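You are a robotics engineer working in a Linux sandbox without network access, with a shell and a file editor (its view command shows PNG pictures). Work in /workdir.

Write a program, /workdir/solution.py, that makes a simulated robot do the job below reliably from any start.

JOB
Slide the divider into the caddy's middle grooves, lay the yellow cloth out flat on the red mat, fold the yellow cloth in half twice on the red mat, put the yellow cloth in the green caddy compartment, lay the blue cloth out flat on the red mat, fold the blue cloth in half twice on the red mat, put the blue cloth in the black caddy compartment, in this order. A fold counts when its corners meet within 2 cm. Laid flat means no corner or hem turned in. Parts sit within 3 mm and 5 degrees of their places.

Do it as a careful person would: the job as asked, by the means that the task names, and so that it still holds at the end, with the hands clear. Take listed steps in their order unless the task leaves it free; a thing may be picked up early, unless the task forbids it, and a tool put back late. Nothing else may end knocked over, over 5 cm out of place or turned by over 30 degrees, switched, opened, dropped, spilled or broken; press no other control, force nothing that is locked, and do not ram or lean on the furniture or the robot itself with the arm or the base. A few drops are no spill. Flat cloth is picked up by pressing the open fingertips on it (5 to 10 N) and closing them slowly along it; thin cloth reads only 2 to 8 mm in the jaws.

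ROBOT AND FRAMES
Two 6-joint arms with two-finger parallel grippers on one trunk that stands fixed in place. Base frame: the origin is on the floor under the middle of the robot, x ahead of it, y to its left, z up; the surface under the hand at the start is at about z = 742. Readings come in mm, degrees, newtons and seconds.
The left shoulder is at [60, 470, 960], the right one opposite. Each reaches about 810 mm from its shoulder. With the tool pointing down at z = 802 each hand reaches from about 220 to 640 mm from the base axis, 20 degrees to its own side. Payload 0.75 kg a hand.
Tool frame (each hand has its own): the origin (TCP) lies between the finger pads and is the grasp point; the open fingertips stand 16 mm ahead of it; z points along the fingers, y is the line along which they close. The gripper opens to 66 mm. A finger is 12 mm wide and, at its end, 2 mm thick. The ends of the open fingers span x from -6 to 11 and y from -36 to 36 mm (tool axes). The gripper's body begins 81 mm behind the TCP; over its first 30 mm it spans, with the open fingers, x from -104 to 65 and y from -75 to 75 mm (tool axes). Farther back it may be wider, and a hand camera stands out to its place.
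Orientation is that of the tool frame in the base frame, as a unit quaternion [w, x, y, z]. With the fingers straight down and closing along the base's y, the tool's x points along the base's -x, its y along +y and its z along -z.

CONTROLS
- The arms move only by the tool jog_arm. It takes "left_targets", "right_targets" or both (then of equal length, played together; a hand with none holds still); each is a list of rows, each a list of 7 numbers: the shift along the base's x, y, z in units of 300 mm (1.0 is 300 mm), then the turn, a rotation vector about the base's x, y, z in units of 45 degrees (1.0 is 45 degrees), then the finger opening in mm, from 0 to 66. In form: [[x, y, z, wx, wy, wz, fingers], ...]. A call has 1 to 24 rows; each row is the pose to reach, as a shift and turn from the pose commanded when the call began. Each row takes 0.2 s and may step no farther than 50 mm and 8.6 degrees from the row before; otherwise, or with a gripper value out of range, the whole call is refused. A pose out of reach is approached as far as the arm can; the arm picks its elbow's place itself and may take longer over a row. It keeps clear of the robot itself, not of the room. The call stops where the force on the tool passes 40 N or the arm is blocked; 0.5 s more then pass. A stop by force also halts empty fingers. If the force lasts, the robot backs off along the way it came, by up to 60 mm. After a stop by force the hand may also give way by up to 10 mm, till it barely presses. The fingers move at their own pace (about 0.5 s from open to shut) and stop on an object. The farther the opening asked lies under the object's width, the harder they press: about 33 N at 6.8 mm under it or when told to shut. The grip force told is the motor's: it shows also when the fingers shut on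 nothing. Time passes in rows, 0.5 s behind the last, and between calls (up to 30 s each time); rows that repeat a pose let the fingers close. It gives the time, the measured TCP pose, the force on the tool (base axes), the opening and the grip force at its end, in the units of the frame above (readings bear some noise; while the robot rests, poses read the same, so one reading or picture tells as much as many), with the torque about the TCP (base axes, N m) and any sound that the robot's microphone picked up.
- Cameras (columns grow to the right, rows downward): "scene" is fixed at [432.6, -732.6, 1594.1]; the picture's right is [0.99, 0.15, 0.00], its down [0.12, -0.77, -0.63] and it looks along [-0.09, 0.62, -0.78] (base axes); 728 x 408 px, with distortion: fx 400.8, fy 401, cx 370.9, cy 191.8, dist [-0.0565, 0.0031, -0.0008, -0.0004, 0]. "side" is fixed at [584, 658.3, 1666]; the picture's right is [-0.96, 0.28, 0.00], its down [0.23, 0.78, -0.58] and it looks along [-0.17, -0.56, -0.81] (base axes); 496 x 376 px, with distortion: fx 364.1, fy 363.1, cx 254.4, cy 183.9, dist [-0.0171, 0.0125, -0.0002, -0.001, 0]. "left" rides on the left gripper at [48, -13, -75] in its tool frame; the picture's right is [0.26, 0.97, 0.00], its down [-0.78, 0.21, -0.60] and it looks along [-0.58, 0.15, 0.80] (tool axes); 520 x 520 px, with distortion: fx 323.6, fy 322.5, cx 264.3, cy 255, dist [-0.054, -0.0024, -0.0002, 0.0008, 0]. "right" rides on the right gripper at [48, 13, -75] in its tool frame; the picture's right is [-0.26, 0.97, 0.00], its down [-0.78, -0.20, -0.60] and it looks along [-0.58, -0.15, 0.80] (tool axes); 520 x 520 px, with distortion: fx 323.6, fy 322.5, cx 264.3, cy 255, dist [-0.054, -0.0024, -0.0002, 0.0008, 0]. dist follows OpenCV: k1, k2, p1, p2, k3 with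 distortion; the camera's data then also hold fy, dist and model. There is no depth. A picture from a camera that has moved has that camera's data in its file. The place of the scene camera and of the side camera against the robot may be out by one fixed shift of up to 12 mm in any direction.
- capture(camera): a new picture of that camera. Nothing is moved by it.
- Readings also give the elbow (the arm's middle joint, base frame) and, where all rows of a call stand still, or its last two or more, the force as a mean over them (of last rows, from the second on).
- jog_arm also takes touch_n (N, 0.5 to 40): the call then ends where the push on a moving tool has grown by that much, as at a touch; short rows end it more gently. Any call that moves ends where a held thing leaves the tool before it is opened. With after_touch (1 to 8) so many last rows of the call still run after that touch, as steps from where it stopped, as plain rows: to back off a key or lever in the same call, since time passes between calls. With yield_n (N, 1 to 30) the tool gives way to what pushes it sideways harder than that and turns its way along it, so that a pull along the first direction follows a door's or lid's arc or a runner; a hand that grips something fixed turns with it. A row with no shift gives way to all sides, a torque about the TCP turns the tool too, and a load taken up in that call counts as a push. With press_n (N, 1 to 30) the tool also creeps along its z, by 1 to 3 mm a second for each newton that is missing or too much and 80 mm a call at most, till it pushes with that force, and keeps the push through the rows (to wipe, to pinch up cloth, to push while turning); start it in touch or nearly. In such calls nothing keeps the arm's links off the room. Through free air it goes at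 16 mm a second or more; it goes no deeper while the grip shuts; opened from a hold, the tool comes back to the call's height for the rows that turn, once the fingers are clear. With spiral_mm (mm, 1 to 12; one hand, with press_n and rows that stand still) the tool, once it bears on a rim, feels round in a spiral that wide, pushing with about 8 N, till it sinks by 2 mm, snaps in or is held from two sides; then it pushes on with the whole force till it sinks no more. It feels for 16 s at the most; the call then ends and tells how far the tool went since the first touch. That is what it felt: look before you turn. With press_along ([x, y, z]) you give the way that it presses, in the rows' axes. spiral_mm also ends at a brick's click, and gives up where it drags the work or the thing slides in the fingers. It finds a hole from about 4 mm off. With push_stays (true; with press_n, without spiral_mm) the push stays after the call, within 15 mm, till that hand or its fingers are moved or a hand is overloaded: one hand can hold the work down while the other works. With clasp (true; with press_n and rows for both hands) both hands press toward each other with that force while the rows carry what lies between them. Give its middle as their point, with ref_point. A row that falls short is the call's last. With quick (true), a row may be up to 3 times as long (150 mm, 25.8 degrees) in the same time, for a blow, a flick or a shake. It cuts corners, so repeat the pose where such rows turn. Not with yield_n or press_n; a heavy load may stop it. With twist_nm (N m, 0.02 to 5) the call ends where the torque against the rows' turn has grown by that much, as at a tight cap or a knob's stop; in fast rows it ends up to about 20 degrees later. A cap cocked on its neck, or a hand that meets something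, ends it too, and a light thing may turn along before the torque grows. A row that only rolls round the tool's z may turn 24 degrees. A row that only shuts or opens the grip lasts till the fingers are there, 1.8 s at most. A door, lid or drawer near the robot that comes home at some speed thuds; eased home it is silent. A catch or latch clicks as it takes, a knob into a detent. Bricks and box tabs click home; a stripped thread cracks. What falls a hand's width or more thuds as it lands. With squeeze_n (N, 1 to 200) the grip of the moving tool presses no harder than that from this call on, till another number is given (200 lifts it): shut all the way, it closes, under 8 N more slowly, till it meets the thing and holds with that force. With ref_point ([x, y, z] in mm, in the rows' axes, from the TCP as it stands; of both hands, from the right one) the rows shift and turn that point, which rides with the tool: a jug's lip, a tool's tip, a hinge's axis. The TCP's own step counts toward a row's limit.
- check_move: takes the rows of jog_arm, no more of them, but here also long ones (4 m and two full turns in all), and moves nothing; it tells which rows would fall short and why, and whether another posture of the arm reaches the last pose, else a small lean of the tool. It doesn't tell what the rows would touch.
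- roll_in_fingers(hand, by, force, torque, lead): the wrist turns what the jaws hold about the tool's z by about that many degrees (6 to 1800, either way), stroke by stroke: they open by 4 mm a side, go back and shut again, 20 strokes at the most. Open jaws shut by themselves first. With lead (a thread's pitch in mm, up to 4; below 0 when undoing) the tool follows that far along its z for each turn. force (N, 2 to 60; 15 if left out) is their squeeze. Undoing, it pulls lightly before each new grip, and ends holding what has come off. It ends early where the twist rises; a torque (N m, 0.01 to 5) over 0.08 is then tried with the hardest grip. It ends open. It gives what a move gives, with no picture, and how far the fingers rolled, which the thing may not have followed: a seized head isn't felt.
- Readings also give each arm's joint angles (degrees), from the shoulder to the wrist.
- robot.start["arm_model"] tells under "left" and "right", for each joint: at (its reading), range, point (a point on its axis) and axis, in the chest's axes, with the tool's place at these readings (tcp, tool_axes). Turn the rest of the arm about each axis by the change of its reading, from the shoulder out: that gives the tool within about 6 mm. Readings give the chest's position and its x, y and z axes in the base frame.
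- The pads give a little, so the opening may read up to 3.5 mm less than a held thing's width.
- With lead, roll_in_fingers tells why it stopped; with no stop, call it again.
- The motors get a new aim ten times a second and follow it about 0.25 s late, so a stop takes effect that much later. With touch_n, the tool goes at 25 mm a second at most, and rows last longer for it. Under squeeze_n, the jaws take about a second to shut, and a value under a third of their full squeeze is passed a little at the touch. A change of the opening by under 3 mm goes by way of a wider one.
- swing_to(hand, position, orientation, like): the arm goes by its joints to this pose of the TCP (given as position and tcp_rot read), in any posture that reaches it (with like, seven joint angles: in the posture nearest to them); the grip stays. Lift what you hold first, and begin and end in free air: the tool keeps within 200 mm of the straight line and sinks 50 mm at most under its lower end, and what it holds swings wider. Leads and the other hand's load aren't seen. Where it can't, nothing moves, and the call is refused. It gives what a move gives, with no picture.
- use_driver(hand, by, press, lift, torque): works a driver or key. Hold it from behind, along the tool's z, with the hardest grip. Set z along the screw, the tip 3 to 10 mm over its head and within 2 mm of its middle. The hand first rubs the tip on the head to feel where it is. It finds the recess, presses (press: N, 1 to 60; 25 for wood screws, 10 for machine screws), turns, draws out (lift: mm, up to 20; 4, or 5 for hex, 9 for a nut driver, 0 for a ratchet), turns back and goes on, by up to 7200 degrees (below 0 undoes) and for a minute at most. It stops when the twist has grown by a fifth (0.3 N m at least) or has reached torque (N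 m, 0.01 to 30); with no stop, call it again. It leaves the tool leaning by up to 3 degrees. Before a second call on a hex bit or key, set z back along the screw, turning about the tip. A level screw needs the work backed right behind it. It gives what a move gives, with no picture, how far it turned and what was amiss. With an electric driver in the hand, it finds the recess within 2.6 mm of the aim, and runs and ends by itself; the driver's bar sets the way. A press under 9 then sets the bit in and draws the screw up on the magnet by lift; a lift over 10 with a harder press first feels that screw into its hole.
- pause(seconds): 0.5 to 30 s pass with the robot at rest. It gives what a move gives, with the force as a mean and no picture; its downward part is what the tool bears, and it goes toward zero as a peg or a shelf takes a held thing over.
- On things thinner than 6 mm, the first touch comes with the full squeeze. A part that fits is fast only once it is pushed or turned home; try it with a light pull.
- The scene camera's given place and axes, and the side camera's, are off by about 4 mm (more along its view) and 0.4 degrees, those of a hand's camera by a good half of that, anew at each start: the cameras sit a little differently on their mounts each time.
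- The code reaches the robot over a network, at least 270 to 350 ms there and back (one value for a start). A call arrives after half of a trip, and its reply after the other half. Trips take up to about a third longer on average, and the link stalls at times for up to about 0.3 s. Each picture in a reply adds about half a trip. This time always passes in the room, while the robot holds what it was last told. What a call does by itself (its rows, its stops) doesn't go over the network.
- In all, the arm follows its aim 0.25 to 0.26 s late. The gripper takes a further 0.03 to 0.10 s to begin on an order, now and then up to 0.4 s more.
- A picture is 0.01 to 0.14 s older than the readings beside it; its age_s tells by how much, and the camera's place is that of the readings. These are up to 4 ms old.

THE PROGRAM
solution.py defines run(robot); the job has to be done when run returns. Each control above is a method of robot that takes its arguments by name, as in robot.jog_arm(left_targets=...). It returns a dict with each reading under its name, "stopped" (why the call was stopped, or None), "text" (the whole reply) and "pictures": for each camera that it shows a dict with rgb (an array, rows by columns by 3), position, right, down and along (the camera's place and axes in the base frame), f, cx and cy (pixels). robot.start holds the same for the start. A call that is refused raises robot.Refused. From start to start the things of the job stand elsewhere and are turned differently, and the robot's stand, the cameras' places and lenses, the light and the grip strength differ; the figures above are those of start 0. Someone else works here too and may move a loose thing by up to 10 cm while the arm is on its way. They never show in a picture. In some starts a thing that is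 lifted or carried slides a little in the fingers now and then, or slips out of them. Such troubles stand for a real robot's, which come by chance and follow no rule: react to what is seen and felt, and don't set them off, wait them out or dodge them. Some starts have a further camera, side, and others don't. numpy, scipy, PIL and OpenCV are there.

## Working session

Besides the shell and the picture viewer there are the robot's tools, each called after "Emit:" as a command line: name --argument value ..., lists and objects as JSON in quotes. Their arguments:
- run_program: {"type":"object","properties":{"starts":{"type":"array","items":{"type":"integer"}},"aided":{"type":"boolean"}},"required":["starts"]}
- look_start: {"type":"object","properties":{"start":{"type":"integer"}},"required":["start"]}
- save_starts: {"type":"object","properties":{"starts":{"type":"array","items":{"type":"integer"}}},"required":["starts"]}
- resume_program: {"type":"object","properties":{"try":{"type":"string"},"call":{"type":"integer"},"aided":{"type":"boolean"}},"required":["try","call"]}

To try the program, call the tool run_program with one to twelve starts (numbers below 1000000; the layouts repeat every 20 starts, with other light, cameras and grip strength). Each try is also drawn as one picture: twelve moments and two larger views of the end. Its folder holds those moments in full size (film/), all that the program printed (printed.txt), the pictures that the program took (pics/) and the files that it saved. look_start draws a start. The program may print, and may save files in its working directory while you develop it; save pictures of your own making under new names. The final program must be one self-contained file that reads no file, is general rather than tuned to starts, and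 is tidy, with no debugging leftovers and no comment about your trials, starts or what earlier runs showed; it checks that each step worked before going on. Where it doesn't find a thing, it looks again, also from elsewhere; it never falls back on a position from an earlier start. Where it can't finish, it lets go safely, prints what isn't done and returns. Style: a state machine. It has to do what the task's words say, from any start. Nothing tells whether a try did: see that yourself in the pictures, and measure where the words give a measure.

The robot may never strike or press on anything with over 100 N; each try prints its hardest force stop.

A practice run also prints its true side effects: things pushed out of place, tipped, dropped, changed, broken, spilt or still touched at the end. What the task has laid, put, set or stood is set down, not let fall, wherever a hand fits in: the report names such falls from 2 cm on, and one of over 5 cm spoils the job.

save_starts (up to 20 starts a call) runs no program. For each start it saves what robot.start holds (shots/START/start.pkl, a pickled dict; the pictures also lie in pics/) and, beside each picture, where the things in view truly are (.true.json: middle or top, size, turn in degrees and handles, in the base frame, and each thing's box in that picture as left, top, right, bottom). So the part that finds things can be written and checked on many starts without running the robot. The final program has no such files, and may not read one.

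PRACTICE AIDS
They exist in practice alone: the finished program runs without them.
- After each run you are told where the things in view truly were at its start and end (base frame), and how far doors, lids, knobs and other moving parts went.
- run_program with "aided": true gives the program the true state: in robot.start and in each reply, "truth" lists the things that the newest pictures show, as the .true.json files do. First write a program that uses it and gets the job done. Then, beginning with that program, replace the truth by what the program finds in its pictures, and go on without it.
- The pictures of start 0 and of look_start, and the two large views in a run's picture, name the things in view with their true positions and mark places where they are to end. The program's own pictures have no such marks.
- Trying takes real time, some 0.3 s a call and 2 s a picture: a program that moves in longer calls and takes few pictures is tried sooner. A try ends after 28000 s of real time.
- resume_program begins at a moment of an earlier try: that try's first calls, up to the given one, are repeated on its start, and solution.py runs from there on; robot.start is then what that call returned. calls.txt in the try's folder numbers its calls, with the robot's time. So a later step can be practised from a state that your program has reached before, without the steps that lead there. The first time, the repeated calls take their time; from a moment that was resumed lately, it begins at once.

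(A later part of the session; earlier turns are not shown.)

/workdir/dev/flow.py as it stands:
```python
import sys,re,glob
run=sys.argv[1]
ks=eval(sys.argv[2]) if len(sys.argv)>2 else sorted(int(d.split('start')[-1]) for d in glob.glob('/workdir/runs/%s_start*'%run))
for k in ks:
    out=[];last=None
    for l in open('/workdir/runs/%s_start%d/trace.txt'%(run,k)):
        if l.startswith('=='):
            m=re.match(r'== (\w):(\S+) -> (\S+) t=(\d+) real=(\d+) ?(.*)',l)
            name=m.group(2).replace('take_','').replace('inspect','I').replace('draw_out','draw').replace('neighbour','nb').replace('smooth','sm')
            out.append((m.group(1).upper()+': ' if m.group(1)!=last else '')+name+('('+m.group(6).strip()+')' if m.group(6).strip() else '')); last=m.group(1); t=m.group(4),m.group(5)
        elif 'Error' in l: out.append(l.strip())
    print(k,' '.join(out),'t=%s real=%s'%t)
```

```bash
cd /workdir; python3 dev/flow.py 012; grep -E "variant|TRIAL|MOVE" runs/012_start*/trace.txt
```

```text
0 Y: I1(24k [153 190 178 144] m63 r28) any1 draw1 tail1 nb1 I2(77k [295 263 289 265] m9 r10) sm1 I3(78k [298 264 298 265] m6 r18) unroll1 I4(86k [303 298 282 293] m9 r6) pull1 I5(89k [301 300 295 299] m4 r2) fold_once1 check_once1(42k [149 302 150 278] m10 r8) AttributeError: 'NoneType' object has no attribute 'but' t=225 real=859
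1 B: I1(27k [169 141 125 197] m22 r31) any1 draw1 tail1 nb1 I2(62k [270 217 213 283] m17 r44) sm1 I3(70k [277 238 300 255] m13 r11) unroll1 I4(82k [314 282 259 287] m29 r28) sm2 I5(72k [251 258 329 247] m31 r39) unroll2 I6(70k [314 301 213 217] m34 r36) sm3 I7(73k [280 255 299 254] m8 r7) unroll3 I8(85k [298 284 288 298] m9 r15) fold_once1 check_once1(41k [171 339 148 234] m41 r41) I9(41k [169 337 148 236] m38 r40) any2 draw2 tail2 t=387 real=1347
2 Y: I1(25k [157 178 176 148] m56 r27) any1 draw1 tail1 nb1 I2(70k [313 237 228 271] m25 r37) sm1 I3(74k [289 245 298 268] m11 r9) unroll1 I4(85k [297 291 289 296] m15 r10) sm2 I5(77k [290 265 297 263] m18 r13) unroll2 I6(84k [298 286 283 296] m14 r10) fold_once1 check_once1(42k [145 306 148 284] m8 r6) fold_twice1 check_twice1(24k [130 145 173 231] m50 r22) t=356 real=1301
3 Y: I1(25k [151 189 179 139] m60 r27) any1 draw1 tail1 nb1 draw2 tail2 nb2 draw3 tail3 nb3 draw4 tail4 nb4 I2(75k [315 267 247 275] m25 r18) sm1 I3(77k [298 262 294 266] m9 r7) unroll1 I4(84k [303 295 280 285] m9 r11) fold_once1 check_once1(43k [150 304 145 283] m10 r9) fold_twice1 t=451 real=1733
4 B: I1(28k [178 140 128 198] m26 r28) any1 draw1 tail1 nb1 draw2 tail2 I2(19k [123 158 110 122] m10 r24) any2 draw3 tail3 I3(16k [117  74 105 198] m11 r31) any3 draw4 tail4 I4(17k [112 172 137 111] m15 r12) any4 draw5 tail5 nb2 draw6 tail6 nb3 I5(72k [306 264 259 251] m14 r20) sm1 t=405 real=1604
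5 Y: I1(24k [152 184 174 146] m58 r27) any1 draw1 tail1 nb1 draw2 tail2 nb2 I2(68k [298 244 269 239] m16 r14) sm1 I3(79k [292 268 299 272] m13 r9) unroll1 I4(84k [300 289 282 295] m9 r8) fold_once1 check_once1(43k [150 305 146 283] m10 r8) AttributeError: 'NoneType' object has no attribute 'but' t=313 real=1129
6 Y: I1(25k [240 156 104 165] m30 r27) any1 draw1 tail1 nb1 I2(77k [308 275 255 279] m21 r17) sm1 I3(76k [294 260 292 267] m11 r8) unroll1 I4(84k [301 294 280 289] m6 r11) pull1 I5(88k [302 300 288 297] m5 r3) fold_once1 check_once1(43k [154 306 143 281] m11 r10) fold_twice1 check_twice1(23k [128 146 165 194] m42 r22) AttributeError: 'NoneType' object has no attribute 'but' t=333 real=1153
7 B: I1(26k [175 133 131 209] m28 r26) any1 draw1 tail1 nb1 I2(78k [294 276 289 261] m10 r13) sm1 I3(74k [251 254 330 262] m33 r39) unroll1 I4(85k [296 304 297 276] m8 r7) pull1 I5(86k [298 298 295 288] m3 r2) fold_once1 check_once1(41k [148 364 199 210] m59 r52) I6(41k [148 362 196 211] m57 r52) any2 draw2 tail2 nb2 I7(71k [335 267 215 256] m24 r30) sm2 I8(79k [248 279 329 273] m38 r35) unroll2 I9(81k [280 310 300 251] m13 r16) fold_once2 t=405 real=1450
8 Y: I1(25k [158 189 182 147] m60 r27) any1 draw1 tail1 nb1 I2(69k [292 241 297 234] m8 r5) sm1 I3(76k [296 253 299 262] m8 r6) unroll1 I4(84k [301 290 282 292] m6 r6) fold_once1 check_once1(42k [139 296 152 285] m10 r13) fold_twice1 check_twice1(18k [168 154 122 131] m32 r19) AttributeError: 'NoneType' object has no attribute 'but' t=322 real=1168
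9 Y: I1(25k [156 180 177 147] m58 r27) any1 draw1 tail1 nb1 I2(66k [273 206 236 307] m30 r23) sm1 I3(77k [273 264 301 278] m11 r11) unroll1 I4(82k [325 289 243 289] m33 r42) sm2 I5(79k [294 266 297 273] m8 r7) unroll2 I6(81k [330 280 242 285] m32 r41) fold_once1 check_once1(75k [327 263 240 268] m32 r42) I7(76k [328 262 240 268] m33 r42) sm3 I8(75k [251 262 331 270] m37 r32) unroll3 I9(84k [284 263 307 310] m12 r9) fold_once2 check_once2(45k [156 304 148 289] m23 r16) t=385 real=1367
10 B: I1(27k [170 141 125 199] m22 r31) any1 draw1 tail1 nb1 I2(78k [295 278 286 264] m23 r17) sm1 I3(77k [297 262 297 262] m10 r7) unroll1 I4(84k [303 295 279 290] m8 r10) pull1 I5(87k [299 298 290 296] m6 r4) fold_once1 check_once1(42k [143 295 150 287] m9 r10) fold_twice1 check_twice1(29k [151 204 141 202] m20 r15) AttributeError: 'NoneType' object has no attribute 'but' t=324 real=1136
11 Y: I1(24k [154 186 173 145] m58 r27) any1 draw1 tail1 nb1 I2(78k [301 299 255 272] m11 r8) sm1 I3(70k [293 239 297 237] m6 r4) unroll1 I4(85k [301 293 287 289] m8 r6) fold_once1 check_once1(43k [149 303 148 288] m9 r6) AttributeError: 'NoneType' object has no attribute 'but' t=224 real=862
runs/012_start0/trace.txt:variant yellow {'release': 1, 'offset': 0, 'trials': ('Pa', 'Sa')}
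runs/012_start0/trace.txt:TRIAL Pa True 1.9 33.3
runs/012_start0/trace.txt:TRIAL   lifted 1.9
runs/012_start1/trace.txt:variant blue {'release': 1, 'offset': 0, 'trials': ('Pb', 'M')}
runs/012_start10/trace.txt:variant blue {'release': 2, 'offset': 11, 'trials': ('Pa', 'Sa')}
runs/012_start10/trace.txt:TRIAL Pa True 1.6 33.1
runs/012_start10/trace.txt:TRIAL   lifted 1.6
runs/012_start10/trace.txt:TRIAL Sa True 2.2 22.9
runs/012_start10/trace.txt:TRIAL   lifted 2.2
runs/012_start11/trace.txt:variant yellow {'release': 1, 'offset': 11, 'trials': ('Pb', 'M')}
runs/012_start11/trace.txt:TRIAL Pb True 10.9 28.1
runs/012_start11/trace.txt:TRIAL   lifted 2.4
runs/012_start2/trace.txt:variant yellow {'release': 2, 'offset': 11, 'trials': ('Sb', 'Pc')}
runs/012_start2/trace.txt:TRIAL Sb True 8.5 25.0
runs/012_start2/trace.txt:TRIAL   lifted 2.2
runs/012_start2/trace.txt:TRIAL Pc True 2.2 31.4
runs/012_start2/trace.txt:TRIAL   lifted 2.2
runs/012_start3/trace.txt:variant yellow {'release': 1, 'offset': 11, 'trials': ('Pd', 'Pa')}
runs/012_start3/trace.txt:TRIAL Pd True 1.6 32.0
runs/012_start3/trace.txt:TRIAL   lifted 1.6
runs/012_start3/trace.txt:TRIAL Pa True 2.4 18.0
runs/012_start3/trace.txt:TRIAL   lifted 2.0
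runs/012_start4/trace.txt:variant blue {'release': 1, 'offset': 0, 'trials': ('M', 'Pb')}
runs/012_start5/trace.txt:variant yellow {'release': 1, 'offset': 0, 'trials': ('Pa', 'Sa')}
runs/012_start5/trace.txt:TRIAL Pa True 1.6 33.4
runs/012_start5/trace.txt:TRIAL   lifted 1.6
runs/012_start6/trace.txt:variant yellow {'release': 2, 'offset': 11, 'trials': ('Pb', 'M')}
runs/012_start6/trace.txt:TRIAL Pb True 2.2 33.2
runs/012_start6/trace.txt:TRIAL   lifted 2.1
runs/012_start6/trace.txt:TRIAL M True 1.7 32.8
runs/012_start6/trace.txt:TRIAL   lifted 1.6
runs/012_start7/trace.txt:variant blue {'release': 1, 'offset': 11, 'trials': ('Sb', 'Pc')}
runs/012_start8/trace.txt:variant yellow {'release': 1, 'offset': 0, 'trials': ('Pd', 'Pa')}
runs/012_start8/trace.txt:TRIAL Pd True 2.2 21.3
runs/012_start8/trace.txt:TRIAL   lifted 2.2
runs/012_start8/trace.txt:TRIAL Pa True 1.9 22.1
runs/012_start8/trace.txt:TRIAL   lifted 1.9
runs/012_start8/trace.txt:TRIAL fold True 1.6 1.5
runs/012_start9/trace.txt:variant yellow {'release': 1, 'offset': 0, 'trials': ('M', 'Pb')}
```

```bash
cd /workdir; wc -l src/*.py dev/*.py; cat dev/e10.py; cat dev/hook.py; cat dev/common.py
```

```text
    83 src/a_geometry.py
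   200 src/b_view.py
   298 src/c_arm.py
   140 src/d_cloth_sight.py
   155 src/e_handling.py
   303 src/f_cloth_job.py
    19 dev/an1.py
    35 dev/an2.py
    32 dev/an3.py
    18 dev/an4.py
    25 dev/an5.py
    84 dev/base0.py
    30 dev/charts.py
    13 dev/charts2.py
    99 dev/cloth1.py
   113 dev/cloth2.py
    14 dev/common.py
    18 dev/e1.py
   109 dev/e10.py
    24 dev/e2.py
    24 dev/e3.py
    25 dev/e4.py
    33 dev/e5.py
    55 dev/e6.py
    60 dev/e7.py
    36 dev/e8.py
    22 dev/e9.py
    37 dev/fake.py
    15 dev/fake_states.py
    12 dev/flow.py
    89 dev/fold1.py
    85 dev/hook.py
    34 dev/lib.py
    19 dev/show.py
    54 dev/tools.py
  2412 total

_let_go = let_go
def let_go(rig, hands, *a, **k):
    more = any(s in STATE[0] for s in ('fold_twice', 'stow'))
    if more: snap(rig, list(hands), 'held')
    _let_go(rig, hands, *a, **k)
_move = Rig.move
def wrapped(rig, ways, step=44.0, rest=0, **k):
    out = _move(rig, ways, step, rest, **k)
    if rest and any(s in STATE[0] for s in ('fold_twice', 'stow')): snap(rig, rig.fixed, 'hang')
    return out
Rig.move = wrapped

def close(rig, poses, shifts, force=7, steps=6, hold=1):
    if not touch_down(rig, poses): return False
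    rows = {}
    for h, p in poses.items():
        now = rig.read(h); s = at(shifts.get(h, (0, 0)), 0)
        rows[h] = [now] * 4 + [now.but(grip=p.grip * (1 - k / steps), by=s * k / steps + unit(s) * 3) for k in range(1, steps + 1) for _ in range(hold)]
        rows[h] += rows[h][-1:] * 2
    rig.jog(rows, press_n=force, squeeze_n=40, press_along=[0, 0, -1])
    if any(rig.opening(h) > 14 for h in poses): rig.jog({h: [rig.read(h).but(grip=0)] * 3 for h in poses}, press_n=force, press_along=[0, 0, -1])
    slack = [h for h in poses if rig.squeeze(h) < 15 and rig.opening(h) > 0.6]
    if slack: rig.jog({h: [rig.read(h).but(grip=g) for g in (rig.opening(h) + 1.5, 0, 0)] for h in slack})
    return all(map(rig.holds, poses))

def trial(rig, name, spot, inward):
    along = left_of(inward); shift = np.zeros(2); k = {}
    if name[0] == 'P':
        op, bias, static = {'Pa': (48, 3.5, 1), 'Pb': (62, 2.0, 0), 'Pc': (48, 6, 1), 'Pd': (48, 1.2, 1)}[name]
        pose = tilted(pinch_at(rig, 'right', spot + inward * (op / 2 - 7), inward, op), -inward, bias)
        shift = inward * op / 2 * static
    elif name[0] == 'S':
        k = {'Sa': dict(force=10, steps=9, hold=2), 'Sb': dict(force=24)}[name]; op = 62
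        pose = pinch_at(rig, 'right', spot + inward * 14, along, op)
    else:
        op = 48; pose = pinch_at(rig, 'right', spot + inward * 16, along, op)
    rig.move({'right': pose.but(by=70 * UP)})
    if name == 'M':
        touch_down(rig, {'right': pose}); now = rig.read('right')
        rig.jog({'right': [now] * 3 + [now.but(by=at(inward * d, 0)) for d in (8, 16, 24, 28, 28)]}, press_n=4, press_along=[0, 0, -1])
        pose = pose.but(lean=pose.lean + 12 * inward).with_tip_at(at(spot + inward * 11, MAT_Z + 2))
        rig.move({'right': rig.pose('right').but(by=30 * UP)}); snap(rig, ['right'], name + ' swept')
    ok = close(rig, {'right': pose}, {'right': shift}, **k)
    say('TRIAL', name, ok, rig.opening('right'), rig.squeeze('right'))
    now = rig.pose('right')
    snap(rig, ['right'], name + ' shut')
    if ok:
        rig.move({'right': now.but(by=at(inward * 15, 55))}); snap(rig, ['right'] + list(rig.fixed), name + ' lift')
        say('TRIAL   lifted', rig.opening('right'))
        rig.move({'right': [now.but(by=at(-inward * 6, 14)), now.but(by=2 * UP)]}, step=20)
    unpinch(rig, {'right': -shift * 1.4}, op)

def fold_twice(self):
    rig, V = self.rig, self.V
    quad = Quad(self.chart); inward = left_of(unit(quad.edges[1]))
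    for name, d in zip(V['trials'], (-85, 85)):
        trial(rig, name, quad.middles[1] + d * unit(quad.edges[1]), inward)
    self.see_mat(); quad = Quad(self.chart); inward = left_of(unit(quad.edges[1]))
    line = [p for p in quad.middles[1] + np.arange(-30, 190)[:, None] * inward if self.chart.covers(p)[0]]
    M, O = line[0], line[-1]
    say('M', M, 'O', O, length(M - O))
    end = np.array([350, -10])
    if V['offset']:
        self.fold([O - 20 * inward, M + 5 * inward], end, 90)
    else:
        right = tilted(pinch_at(rig, 'right', M + inward * 15, inward, 44), -inward, 3.5)
        tip = at(O - 20 * inward, MAT_Z + 3)
        left = Pose(tip, heading(inward), -33 * inward, PINCH).with_tip_at(tip)
        say('clearance', rig.clearance({'left': left, 'right': right.but(by=at(inward * 22, 0))}))
        rig.move({'left': [left.but(by=at(inward * 90, 150)), left.but(by=80 * UP)], 'right': [right.but(by=at(-inward * 70, 150)), right.but(by=80 * UP)]})
        ok = close(rig, {'left': left, 'right': right}, {'right': inward * 22})
        say('TRIAL fold', ok, rig.opening('left'), rig.opening('right'))
        if ok and lay(rig, end, 90, self.held_gap() + 6, 140, 195, 10):
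            let_go(rig, HANDS, 26, MAT_Z + 11, (-14, 0))
        else: self.start_again()
    return 'check_twice'

def stow(self):
    rig, quad = self.rig, Quad(self.chart)
    corner = min(self.chart.corners(), key=lambda c: length(c.tip - quad.corners[0]))
    inward = unit(quad.corners[2] - corner.tip)
    pose = pinch_at(rig, 'right', corner.tip + inward * 22, left_of(inward), 62, -90)
    rig.move({'left': lookout(rig, self.mat, 'left'), 'right': pose.but(by=100 * UP)})
    snap(rig, ['right'], 'above')
    ok = pinch(rig, {'right': pose}); say('TRIAL T4', ok, rig.opening('right'), rig.squeeze('right'))
    snap(rig, ['right'], 'shut')
    if not ok:
        let_go(rig, ['right'], 62); return 'done'
    now = rig.pose('right'); way = toward(45); yaw = now.yaw + wrap(45 - heading(-inward))
    def P(along, height):
        tip = at(self.compartment + along * way, 747 + height)
        return Pose(tip, yaw, grip=0).with_tip_at(tip)
    rig.move({'right': [now.but(by=at(inward * 40, 110)), now.but(by=at(inward * 100, 260)), P(-85, 255)]}, rest=2)
    rig.move({'right': [P(-85, 195), P(-60, 165), P(0, 85), P(50, 32), P(86, 10)]}, step=24)
    let_go(rig, ['right'], 40, 747 + 7)
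    return 'check_stowed'

ClothJob.fold_twice, ClothJob.stow = fold_twice, stow
_limits = ClothJob.LIMITS; ClothJob.LIMITS = dict(fold_twice=1, stow=1); wrap_states(ClothJob); ClothJob.LIMITS = _limits

def experiment(robot):
    k = start_number(robot) % 12
    colour = 'blue' if k % 3 == 1 else 'yellow'
    ClothJob.V = V = dict(release=[1, 1, 2, 1][k % 4], offset=[0, 11][k // 2 % 2], trials=[('Pa', 'Sa'), ('Pb', 'M'), ('Sb', 'Pc'), ('Pd', 'Pa'), ('M', 'Pb')][k % 5])
    global CLOCK; CLOCK = 385
    rig, mat = calibrate(robot)
    say('variant', colour, V)
    print(colour, ClothJob(rig, mat, colour, mat.world([5 + (108 if colour == 'blue' else -108), -405])).work())


# ---- development hooks
import pickle, time, traceback, os, json, glob, sys
np.set_printoptions(suppress=True, precision=1, linewidth=170)
STATE = ['start']
def stack_tag():
    names = []; f = sys._getframe(1)
    while f:
        names.append(f.f_code.co_name); f = f.f_back
    skip = {'stack_tag', 'call', 'jog', 'move', 'look', 'picture', '_logged_look', '_logged_jog', '_logged_move', 'wrapped', 'work', 'run', 'experiment', '<module>', '<listcomp>', '<dictcomp>', 'snap', 'see_mat', 'take_along_hem', 'lay_by_near_hem', 'slide_by_side', '_run'}
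    names = names[:names.index('work')] if 'work' in names else names[:6]
    names = [n for n in names if n not in skip][::-1]
    return STATE[0] + ' ' + '.'.join(names[1:])
class Logged:
    def __init__(s, robot):
        s._r = robot; s.start = robot.start; s.Refused = robot.Refused; s.log = []; s.n = 0; s.t0 = time.time(); s.last = robot.start; s.tag = ''
    def __getattr__(s, name):
        f = getattr(s._r, name)
        def call(**kw):
            t = time.time()
            rep = f(**kw); s.n += 1; tag = stack_tag() + s.tag
            if name == 'capture':
                s.log.append(('cap', kw['camera'], dict(rep, reading=s.last, tag=tag, n=s.n)))
            else:
                if 'clock' in rep: s.last = rep
                s.log.append((name, kw, dict(rep, tag=tag, n=s.n, real=time.time() - t)))
            return rep
        return call
def say(*more):
    with open('trace.txt', 'a') as f: print(*more, file=f)
_jog = Rig.jog
def _logged_jog(rig, rows, **k):
    before = rig.reading['clock']; out = _jog(rig, rows, **k); r = rig.reading
    say('#%d %s t=%.1f n%d' % (rig.robot.n, stack_tag(), r['clock'], len(list(rows.values())[0])), (r['stopped'] or '')[:80], 'REACH' if 'out of reach' in r['text'] else '',
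        *['| %s tip%s aim%s yaw%.0f lean%s F%s o%.1f g%.0f' % (h[0], rig.pose(h).tip, rig.arms[h].true_of(rows[h][-1]).tip, rig.pose(h).yaw, rig.pose(h).lean.round(), np.array(r[h + '_contact_force']).round(), r[h + '_opening'], r[h + '_gripper_force']) for h in rows])
    return out
Rig.jog = _logged_jog
_move0 = Rig.move
def _logged_move(rig, *a, **k):
    out = _move0(rig, *a, **k)
    if out: say('   MOVE', stack_tag(), out[:200])
    return out
Rig.move = _logged_move
_look = Rig.look
def _logged_look(self, camera, *a, **k):
    v = _look(self, camera, *a, **k)
    p = self.robot.log[-1][2]['pictures'][camera]
    p['raw'] = {k: p[k] for k in ('position', 'right', 'down', 'along')}
    p['position'] = v.position; p['right'], p['down'], p['along'] = v.axes; p['cast'] = v.cast
    return v
Rig.look = _logged_look
def snap(rig, cams, tag):
    rig.robot.tag = ' ' + tag
    for c in cams: rig.look(c)
    rig.robot.tag = ''
def start_number(robot):
    return int(os.getcwd().split('start')[-1].split('_')[0])
def checkpoint(rig, name, **extra):
    pickle.dump(dict(arms={h: a.__dict__ for h, a in rig.arms.items()}, fixed=rig.fixed, casts=rig.casts, n=rig.robot.n, **extra), open('cp_%s.pkl' % name, 'wb'))
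def wrap_states(cls):
    for name in cls.LIMITS:
        def make(name, f):
            def wrapped(self):
                STATE[0] = '%s:%s%d' % (getattr(self, 'colour', 'd')[0], name, self.visits[name])
                if self.rig.reading['clock'] > globals().get('CLOCK', 1e9): return 'done'
                out = f(self); more = ''
                if name in ('inspect', 'check_once', 'check_twice') and self.chart is not None and self.chart.area > 3000:
                    q = Quad(self.chart)
                    more = '%dk %s m%.0f r%.0f' % (self.chart.area // 1000, q.sides.round().astype(int), q.missing.max(), q.ragged)
                    say('   corners', q.corners.round().tolist(), 'free %.2f' % q.free)
                say('==', STATE[0], '->', out, 't=%.0f real=%.0f' % (self.rig.reading['clock'], time.time() - self.rig.robot.t0), more)
                return out
            return wrapped
        setattr(cls, name, make(name, getattr(cls, name)))
for _c in Machine.__subclasses__(): wrap_states(_c)
_run = globals().get('run')
def run(robot):
    robot = Logged(robot)
    try:
        (globals().get('experiment') or _run)(robot)
    except Exception:
        traceback.print_exc(file=open('trace.txt', 'a')); print(traceback.format_exc()[-600:])
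    finally:
        pickle.dump(robot.log, open('log.pkl', 'wb'))

def calibrate(robot):
    rig = Rig(robot)
    mats = [m for m in (find_mat(View(robot.start['pictures'][c])) for c in rig.fixed) if m is not None]
    mat = Frame(np.mean([m.origin for m in mats], axis=0), np.mean([m.yaw for m in mats]))
    for x, y, z, yaw, lean in ((-150, 170, 900, -35, 0), (-40, 200, 880, -70, 24), (170, 210, 900, -135, 0), (50, 220, 960, -105, 0), (-110, 200, 1064, -62, 0)):
        rig.move({h: rig.arms[h].leaning(at(mat.world([x, y * SIDE[h]]), z), yaw * SIDE[h], least=lean, grip=OPEN) for h in HANDS})
        for h in HANDS: rig.look(h, mat)
    for c in rig.fixed:
        v = rig.picture(c); f = fit_to_mat(v, mat, v.position, 12.0, 0.5)
        if f is not None: rig.fixed[c] = f[0]
    say('calibrated', mat.origin, rig.arms['left'].errors, rig.arms['right'].errors, rig.fixed)
    checkpoint(rig, 'start', mat=mat.__dict__)
    return rig, mat
```

```bash
cd /workdir; cat src/a_geometry.py src/b_view.py
```

```text
import math
import re

import cv2
import numpy as np
from scipy import ndimage, optimize
from scipy.spatial.transform import Rotation

HANDS = ("left", "right")
SIDE = {"left": 1.0, "right": -1.0}
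OTHER = {"left": "right", "right": "left"}
UP = np.array([0.0, 0.0, 1.0])

TABLE_Z = 740.0
MAT_Z = 742.0
MAT_HALF = np.array([210.0, 200.0])
FINGERTIP = np.array([2.0, 0.0, 16.0])
OPEN = 66.0


# ---------------------------------------------------------------- geometry

def unit(v):
    v = np.asarray(v, float)
    return v / (np.linalg.norm(v) + 1e-12)


def length(v):
    return float(np.linalg.norm(v))


def wrap(degrees, period=360.0):
    return (degrees + period / 2) % period - period / 2


def heading(v):
    return math.degrees(math.atan2(v[1], v[0]))


def toward(degrees):
    return np.array([math.cos(math.radians(degrees)), math.sin(math.radians(degrees))])


def left_of(v):
    return np.array([-v[1], v[0]])


def at(xy, z):
    return np.array([xy[0], xy[1], z], float)


def turn(vector):
    """Rotation matrix of a rotation vector in degrees."""
    return cv2.Rodrigues(np.radians(np.asarray(vector, float)))[0]


def turn_vector(matrix):
    return np.degrees(cv2.Rodrigues(np.ascontiguousarray(matrix))[0].ravel())


def tool(yaw=0.0, lean=0.0, lean_to=None):
    """Fingers down, the camera looking toward yaw, the fingertips leaning toward lean_to."""
    way = toward(yaw if lean_to is None else lean_to)
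    return turn([lean * way[1], -lean * way[0], 0]) @ turn([0, 0, yaw]) @ np.diag([-1.0, 1.0, -1.0])


class Frame:
    """A place and a heading on the table."""

    def __init__(self, origin, yaw):
        self.origin = np.array(origin[:2], float)
        self.yaw = float(yaw)
        self.axes = np.array([toward(yaw), toward(yaw + 90)])

    def world(self, local):
        return self.origin + np.asarray(local, float) @ self.axes

    def local(self, world):
        return (np.asarray(world, float)[..., :2] - self.origin) @ self.axes.T

    def points(self, local):
        local = np.atleast_2d(np.asarray(local, float))
        return np.c_[self.world(local[:, :2]), local[:, 2]]


# ---------------------------------------------------------------- pictures

def disc(radius):
    return cv2.getStructuringElement(cv2.MORPH_ELLIPSE, (2 * radius + 1, 2 * radius + 1))


def morph(mask, operation, radius):
    return cv2.morphologyEx(mask.astype(np.uint8), operation, disc(radius)) > 0


def largest_part(mask):
    labels, count = ndimage.label(mask)
    return labels == 1 + np.bincount(labels.ravel())[1:].argmax() if count else mask


class Colours:
    """Log ratios of red and of blue to green, and the brightness."""

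    def __init__(self, red, blue, bright):
        self.red, self.blue, self.bright = red, blue, bright

    def is_mat(self):
        return (self.red > 0.42) & (self.blue > -0.26) & (self.blue < 0.2) & (self.bright > 38)

    def is_table(self):
        return (np.abs(self.red) < 0.16) & (np.abs(self.blue) < 0.14) & (self.bright > 72)

    def is_yellow(self):
        return (self.blue < -0.8) & (self.red < 0.55) & (self.red > 0.05) & (self.bright > 35)

    def is_blue(self):
        return (self.blue > 0.13) & (self.red < -0.08) & (self.bright > 34)


class View(Colours):
    """A picture, its camera's pose, and its colours freed of the camera's cast."""

    MAT_TINT = np.array([0.70, -0.04])

    def __init__(self, picture, cast=None):
        self.rgb = np.asarray(picture["rgb"]).astype(np.float32)
        self.height, self.width = self.rgb.shape[:2]
        self.position = np.array(picture["position"], float)
        axes = np.array([picture["right"], picture["down"], picture["along"]], float)
        self.axes = Rotation.from_matrix(axes).as_matrix()
        self.focal = np.array([picture["f"], picture.get("fy", picture["f"])], float)
        self.centre = np.array([picture["cx"], picture["cy"]], float)
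        self.dist = np.array(picture.get("dist", np.zeros(5)), float)
        smooth = cv2.GaussianBlur(self.rgb, (0, 0), 0.8) + 2.0
        tint = np.log(smooth[..., [0, 2]] / smooth[..., [1]])
        mat = (tint[..., 0] > 0.48) & (np.abs(tint[..., 1] + 0.12) < 0.22) & (smooth[..., 0] > 60)
        if mat.sum() > 3000:
            cast = np.median(tint[mat], axis=0) - self.MAT_TINT
        self.cast = np.array([0.03, -0.08]) if cast is None else cast
        super().__init__(tint[..., 0] - self.cast[0], tint[..., 1] - self.cast[1], smooth.max(axis=2))

    def project(self, points):
        local = (np.atleast_2d(points) - self.position) @ self.axes.T
        depth = np.maximum(local[:, 2], 1.0)
        x, y = local[:, 0] / depth, local[:, 1] / depth
        k1, k2, p1, p2, k3 = self.dist
        r2 = np.minimum(x * x + y * y, 3.0)
        radial = 1 + r2 * (k1 + r2 * (k2 + r2 * k3))
        u = x * radial + 2 * p1 * x * y + p2 * (r2 + 2 * x * x)
        v = y * radial + p1 * (r2 + 2 * y * y) + 2 * p2 * x * y
        pixels = np.c_[u, v] * self.focal + self.centre
        pixels[(local[:, 2] < 1.0) | (r2 >= 3.0)] = -1e4
        return pixels

    def local_rays(self, pixels):
        matrix = np.array([[self.focal[0], 0, self.centre[0]], [0, self.focal[1], self.centre[1]], [0, 0, 1]])
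        flat = cv2.undistortPoints(np.asarray(pixels, float).reshape(-1, 1, 2), matrix, self.dist).reshape(-1, 2)
        return np.c_[flat, np.ones(len(flat))]

    def on_plane(self, pixels, z):
        rays = self.local_rays(pixels) @ self.axes
        reach = (z - self.position[2]) / np.minimum(rays[:, 2], -1e-3)
        return self.position[:2] + rays[:, :2] * reach[:, None]

    def inside(self, pixels, margin=0):
        return ((pixels >= margin) & (pixels <= [self.width - 1 - margin, self.height - 1 - margin])).all(axis=-1)

    def sample(self, image, pixels):
        pixels = np.asarray(pixels, float)
        return ndimage.map_coordinates(image, [pixels[..., 1], pixels[..., 0]], order=1, mode="nearest")

    def correct(self, shift, turned, pivot):
        """Move the camera with a rigid motion about a pivot."""
        self.position = pivot + shift + turned @ (self.position - pivot)
        self.axes = self.axes @ turned.T

    def colours_at(self, points):
        """The colours seen at a grid of points, black where they lie outside the picture."""
        pixels = self.project(points.reshape(-1, 3)).astype(np.float32).reshape(*points.shape[:2], 2)
        return Colours(*(cv2.remap(layer.astype(np.float32), pixels, None, cv2.INTER_LINEAR)
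                         for layer in (self.red, self.blue, self.bright * self.lit)))

    @property
    def lit(self):
        return np.pad(np.ones((self.height - 6, self.width - 6), np.float32), 3)

    def sharpness_at(self, points):
        """Pixels to the square millimetre of a level surface."""
        way = points - self.position
        distance = np.linalg.norm(way, axis=-1)
        return (self.focal[0] / distance) ** 2 * np.abs(way[..., 2]) / distance


def mat_border(view):
    """Pixels, to a fraction, where the mat ends and the bare table begins."""
    mask = cv2.morphologyEx(view.is_mat().astype(np.uint8), cv2.MORPH_OPEN, np.ones((3, 3), np.uint8))
    outlines, _ = cv2.findContours(mask, cv2.RETR_LIST, cv2.CHAIN_APPROX_NONE)
    outlines = [o[::2, 0] for o in outlines if len(o) > 40]
    if not outlines:
        return np.zeros((0, 2))
    pixels = np.vstack(outlines).astype(float)
    pixels = pixels[view.inside(pixels, 7)]
    soft = cv2.GaussianBlur(mask.astype(np.float32), (0, 0), 2.5)
    outward = -np.c_[view.sample(cv2.Sobel(soft, cv2.CV_32F, 1, 0), pixels),
                     view.sample(cv2.Sobel(soft, cv2.CV_32F, 0, 1), pixels)]
    outward /= np.linalg.norm(outward, axis=1, keepdims=True) + 1e-9
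    table = view.is_table().astype(np.float32)
    keep = (view.sample(table, pixels + 4 * outward) > 0.9) & (view.sample(table, pixels + 6 * outward) > 0.9)
    pixels, outward = pixels[keep], outward[keep]
    steps = np.arange(-3.5, 4.6, 0.5)
    green = view.sample(view.rgb[..., 1], pixels[:, None] + steps[None, :, None] * outward[:, None])
    inner, outer = green[:, :2].mean(axis=1, keepdims=True), green[:, -2:].mean(axis=1, keepdims=True)
    share = np.clip((green - inner) / np.maximum(outer - inner, 10), 0, 1)
    offset = steps[-1] + 0.25 - 0.5 * share.sum(axis=1)
    return pixels + offset[:, None] * outward


def mat_misfit(mat, position, rays):
    """Angles in degrees by which rays miss the nearest edge of the mat, and the edges' numbers."""
    camera = mat.local(position)
    misses, gaps = [], []
    for axis, sign in ((0, 1), (0, -1), (1, 1), (1, -1)):
        z = TABLE_Z if sign * camera[axis] > MAT_HALF[axis] else MAT_Z
        point = at(mat.origin + sign * MAT_HALF[axis] * mat.axes[axis], z)
        normal = unit(np.cross(at(mat.axes[1 - axis], 0), point - position))
        spot = mat.local(position + rays * ((z - position[2]) / np.minimum(rays[:, 2], -1e-3))[:, None])
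        misses.append(np.degrees(rays @ normal))
        gaps.append(np.hypot(spot[:, axis] - sign * MAT_HALF[axis],
                             np.maximum(np.abs(spot[:, 1 - axis]) - MAT_HALF[1 - axis], 0)))
    edge = np.argmin(gaps, axis=0)
    return np.array(misses)[edge, np.arange(len(rays))], edge


def fit_to_mat(view, mat, pivot, shift_sd, turn_sd):
    """The rigid motion that lays a camera's sight of the mat's edges onto the mat, with its covariance."""
    pixels = mat_border(view)
    if len(pixels) < 25:
        return None
    rays = view.local_rays(pixels) @ view.axes
    rays /= np.linalg.norm(rays, axis=1, keepdims=True)
    prior = 1 / np.r_[np.broadcast_to(shift_sd, 3), np.broadcast_to(turn_sd, 3)]

    def misses(x):
        turned = turn(x[3:])
        return mat_misfit(mat, pivot + x[:3] + turned @ (view.position - pivot), rays @ turned.T)[0]

    x = np.zeros(6)
    for scale in (4.0, 2.0, 1.0, 0.5, 0.25, 0.15, 0.15):
        miss = misses(x)
        weight = 1 / (1 + (miss / scale) ** 2) / max(scale, 0.3)
        slope = np.column_stack([(misses(x + 1e-3 * step) - miss) / 1e-3 for step in np.eye(6)])
        slope[np.abs(slope).max(axis=1) > 5] = 0
        slope *= weight[:, None]
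        information = slope.T @ slope + np.diag(prior ** 2)
        x -= np.linalg.solve(information, slope.T @ (miss * weight) + prior ** 2 * x)
    if np.mean(np.abs(misses(x)) < 0.3) < 0.5:
        return None
    return x, np.linalg.inv(information)


def find_mat(view):
    """The mat's middle and heading from a fixed camera's picture, or None."""
    labels, count = ndimage.label(ndimage.binary_opening(view.is_mat(), iterations=2))
    rows, columns = np.nonzero(labels)
    if len(rows) < 500:
        return None
    spots = view.on_plane(np.c_[columns, rows], MAT_Z)
    within_reach = (np.abs(spots - [450, 0]) < [400, 450]).all(axis=1)
    if within_reach.sum() < 500:
        return None
    largest = np.bincount(labels[rows, columns][within_reach]).argmax()
    spots = spots[labels[rows, columns] == largest]
    rays = view.local_rays(mat_border(view)) @ view.axes
    rays /= np.linalg.norm(rays, axis=1, keepdims=True)
    box = cv2.minAreaRect(spots.astype(np.float32))
    x = np.array([*box[0], wrap(box[2], 90)])
    for scale in (1.5, 0.4):
        x = optimize.least_squares(lambda x: mat_misfit(Frame(x[:2], x[2]), view.position, rays)[0], x,
                                   loss="cauchy", f_scale=scale, x_scale=[3, 3, 1]).x
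    mat = Frame(x[:2], x[2])
    miss, edge = mat_misfit(mat, view.position, rays)
    seen = np.bincount(edge[np.abs(miss) < 0.4], minlength=4) >= 8
    return mat if seen.sum() >= 3 else None
```

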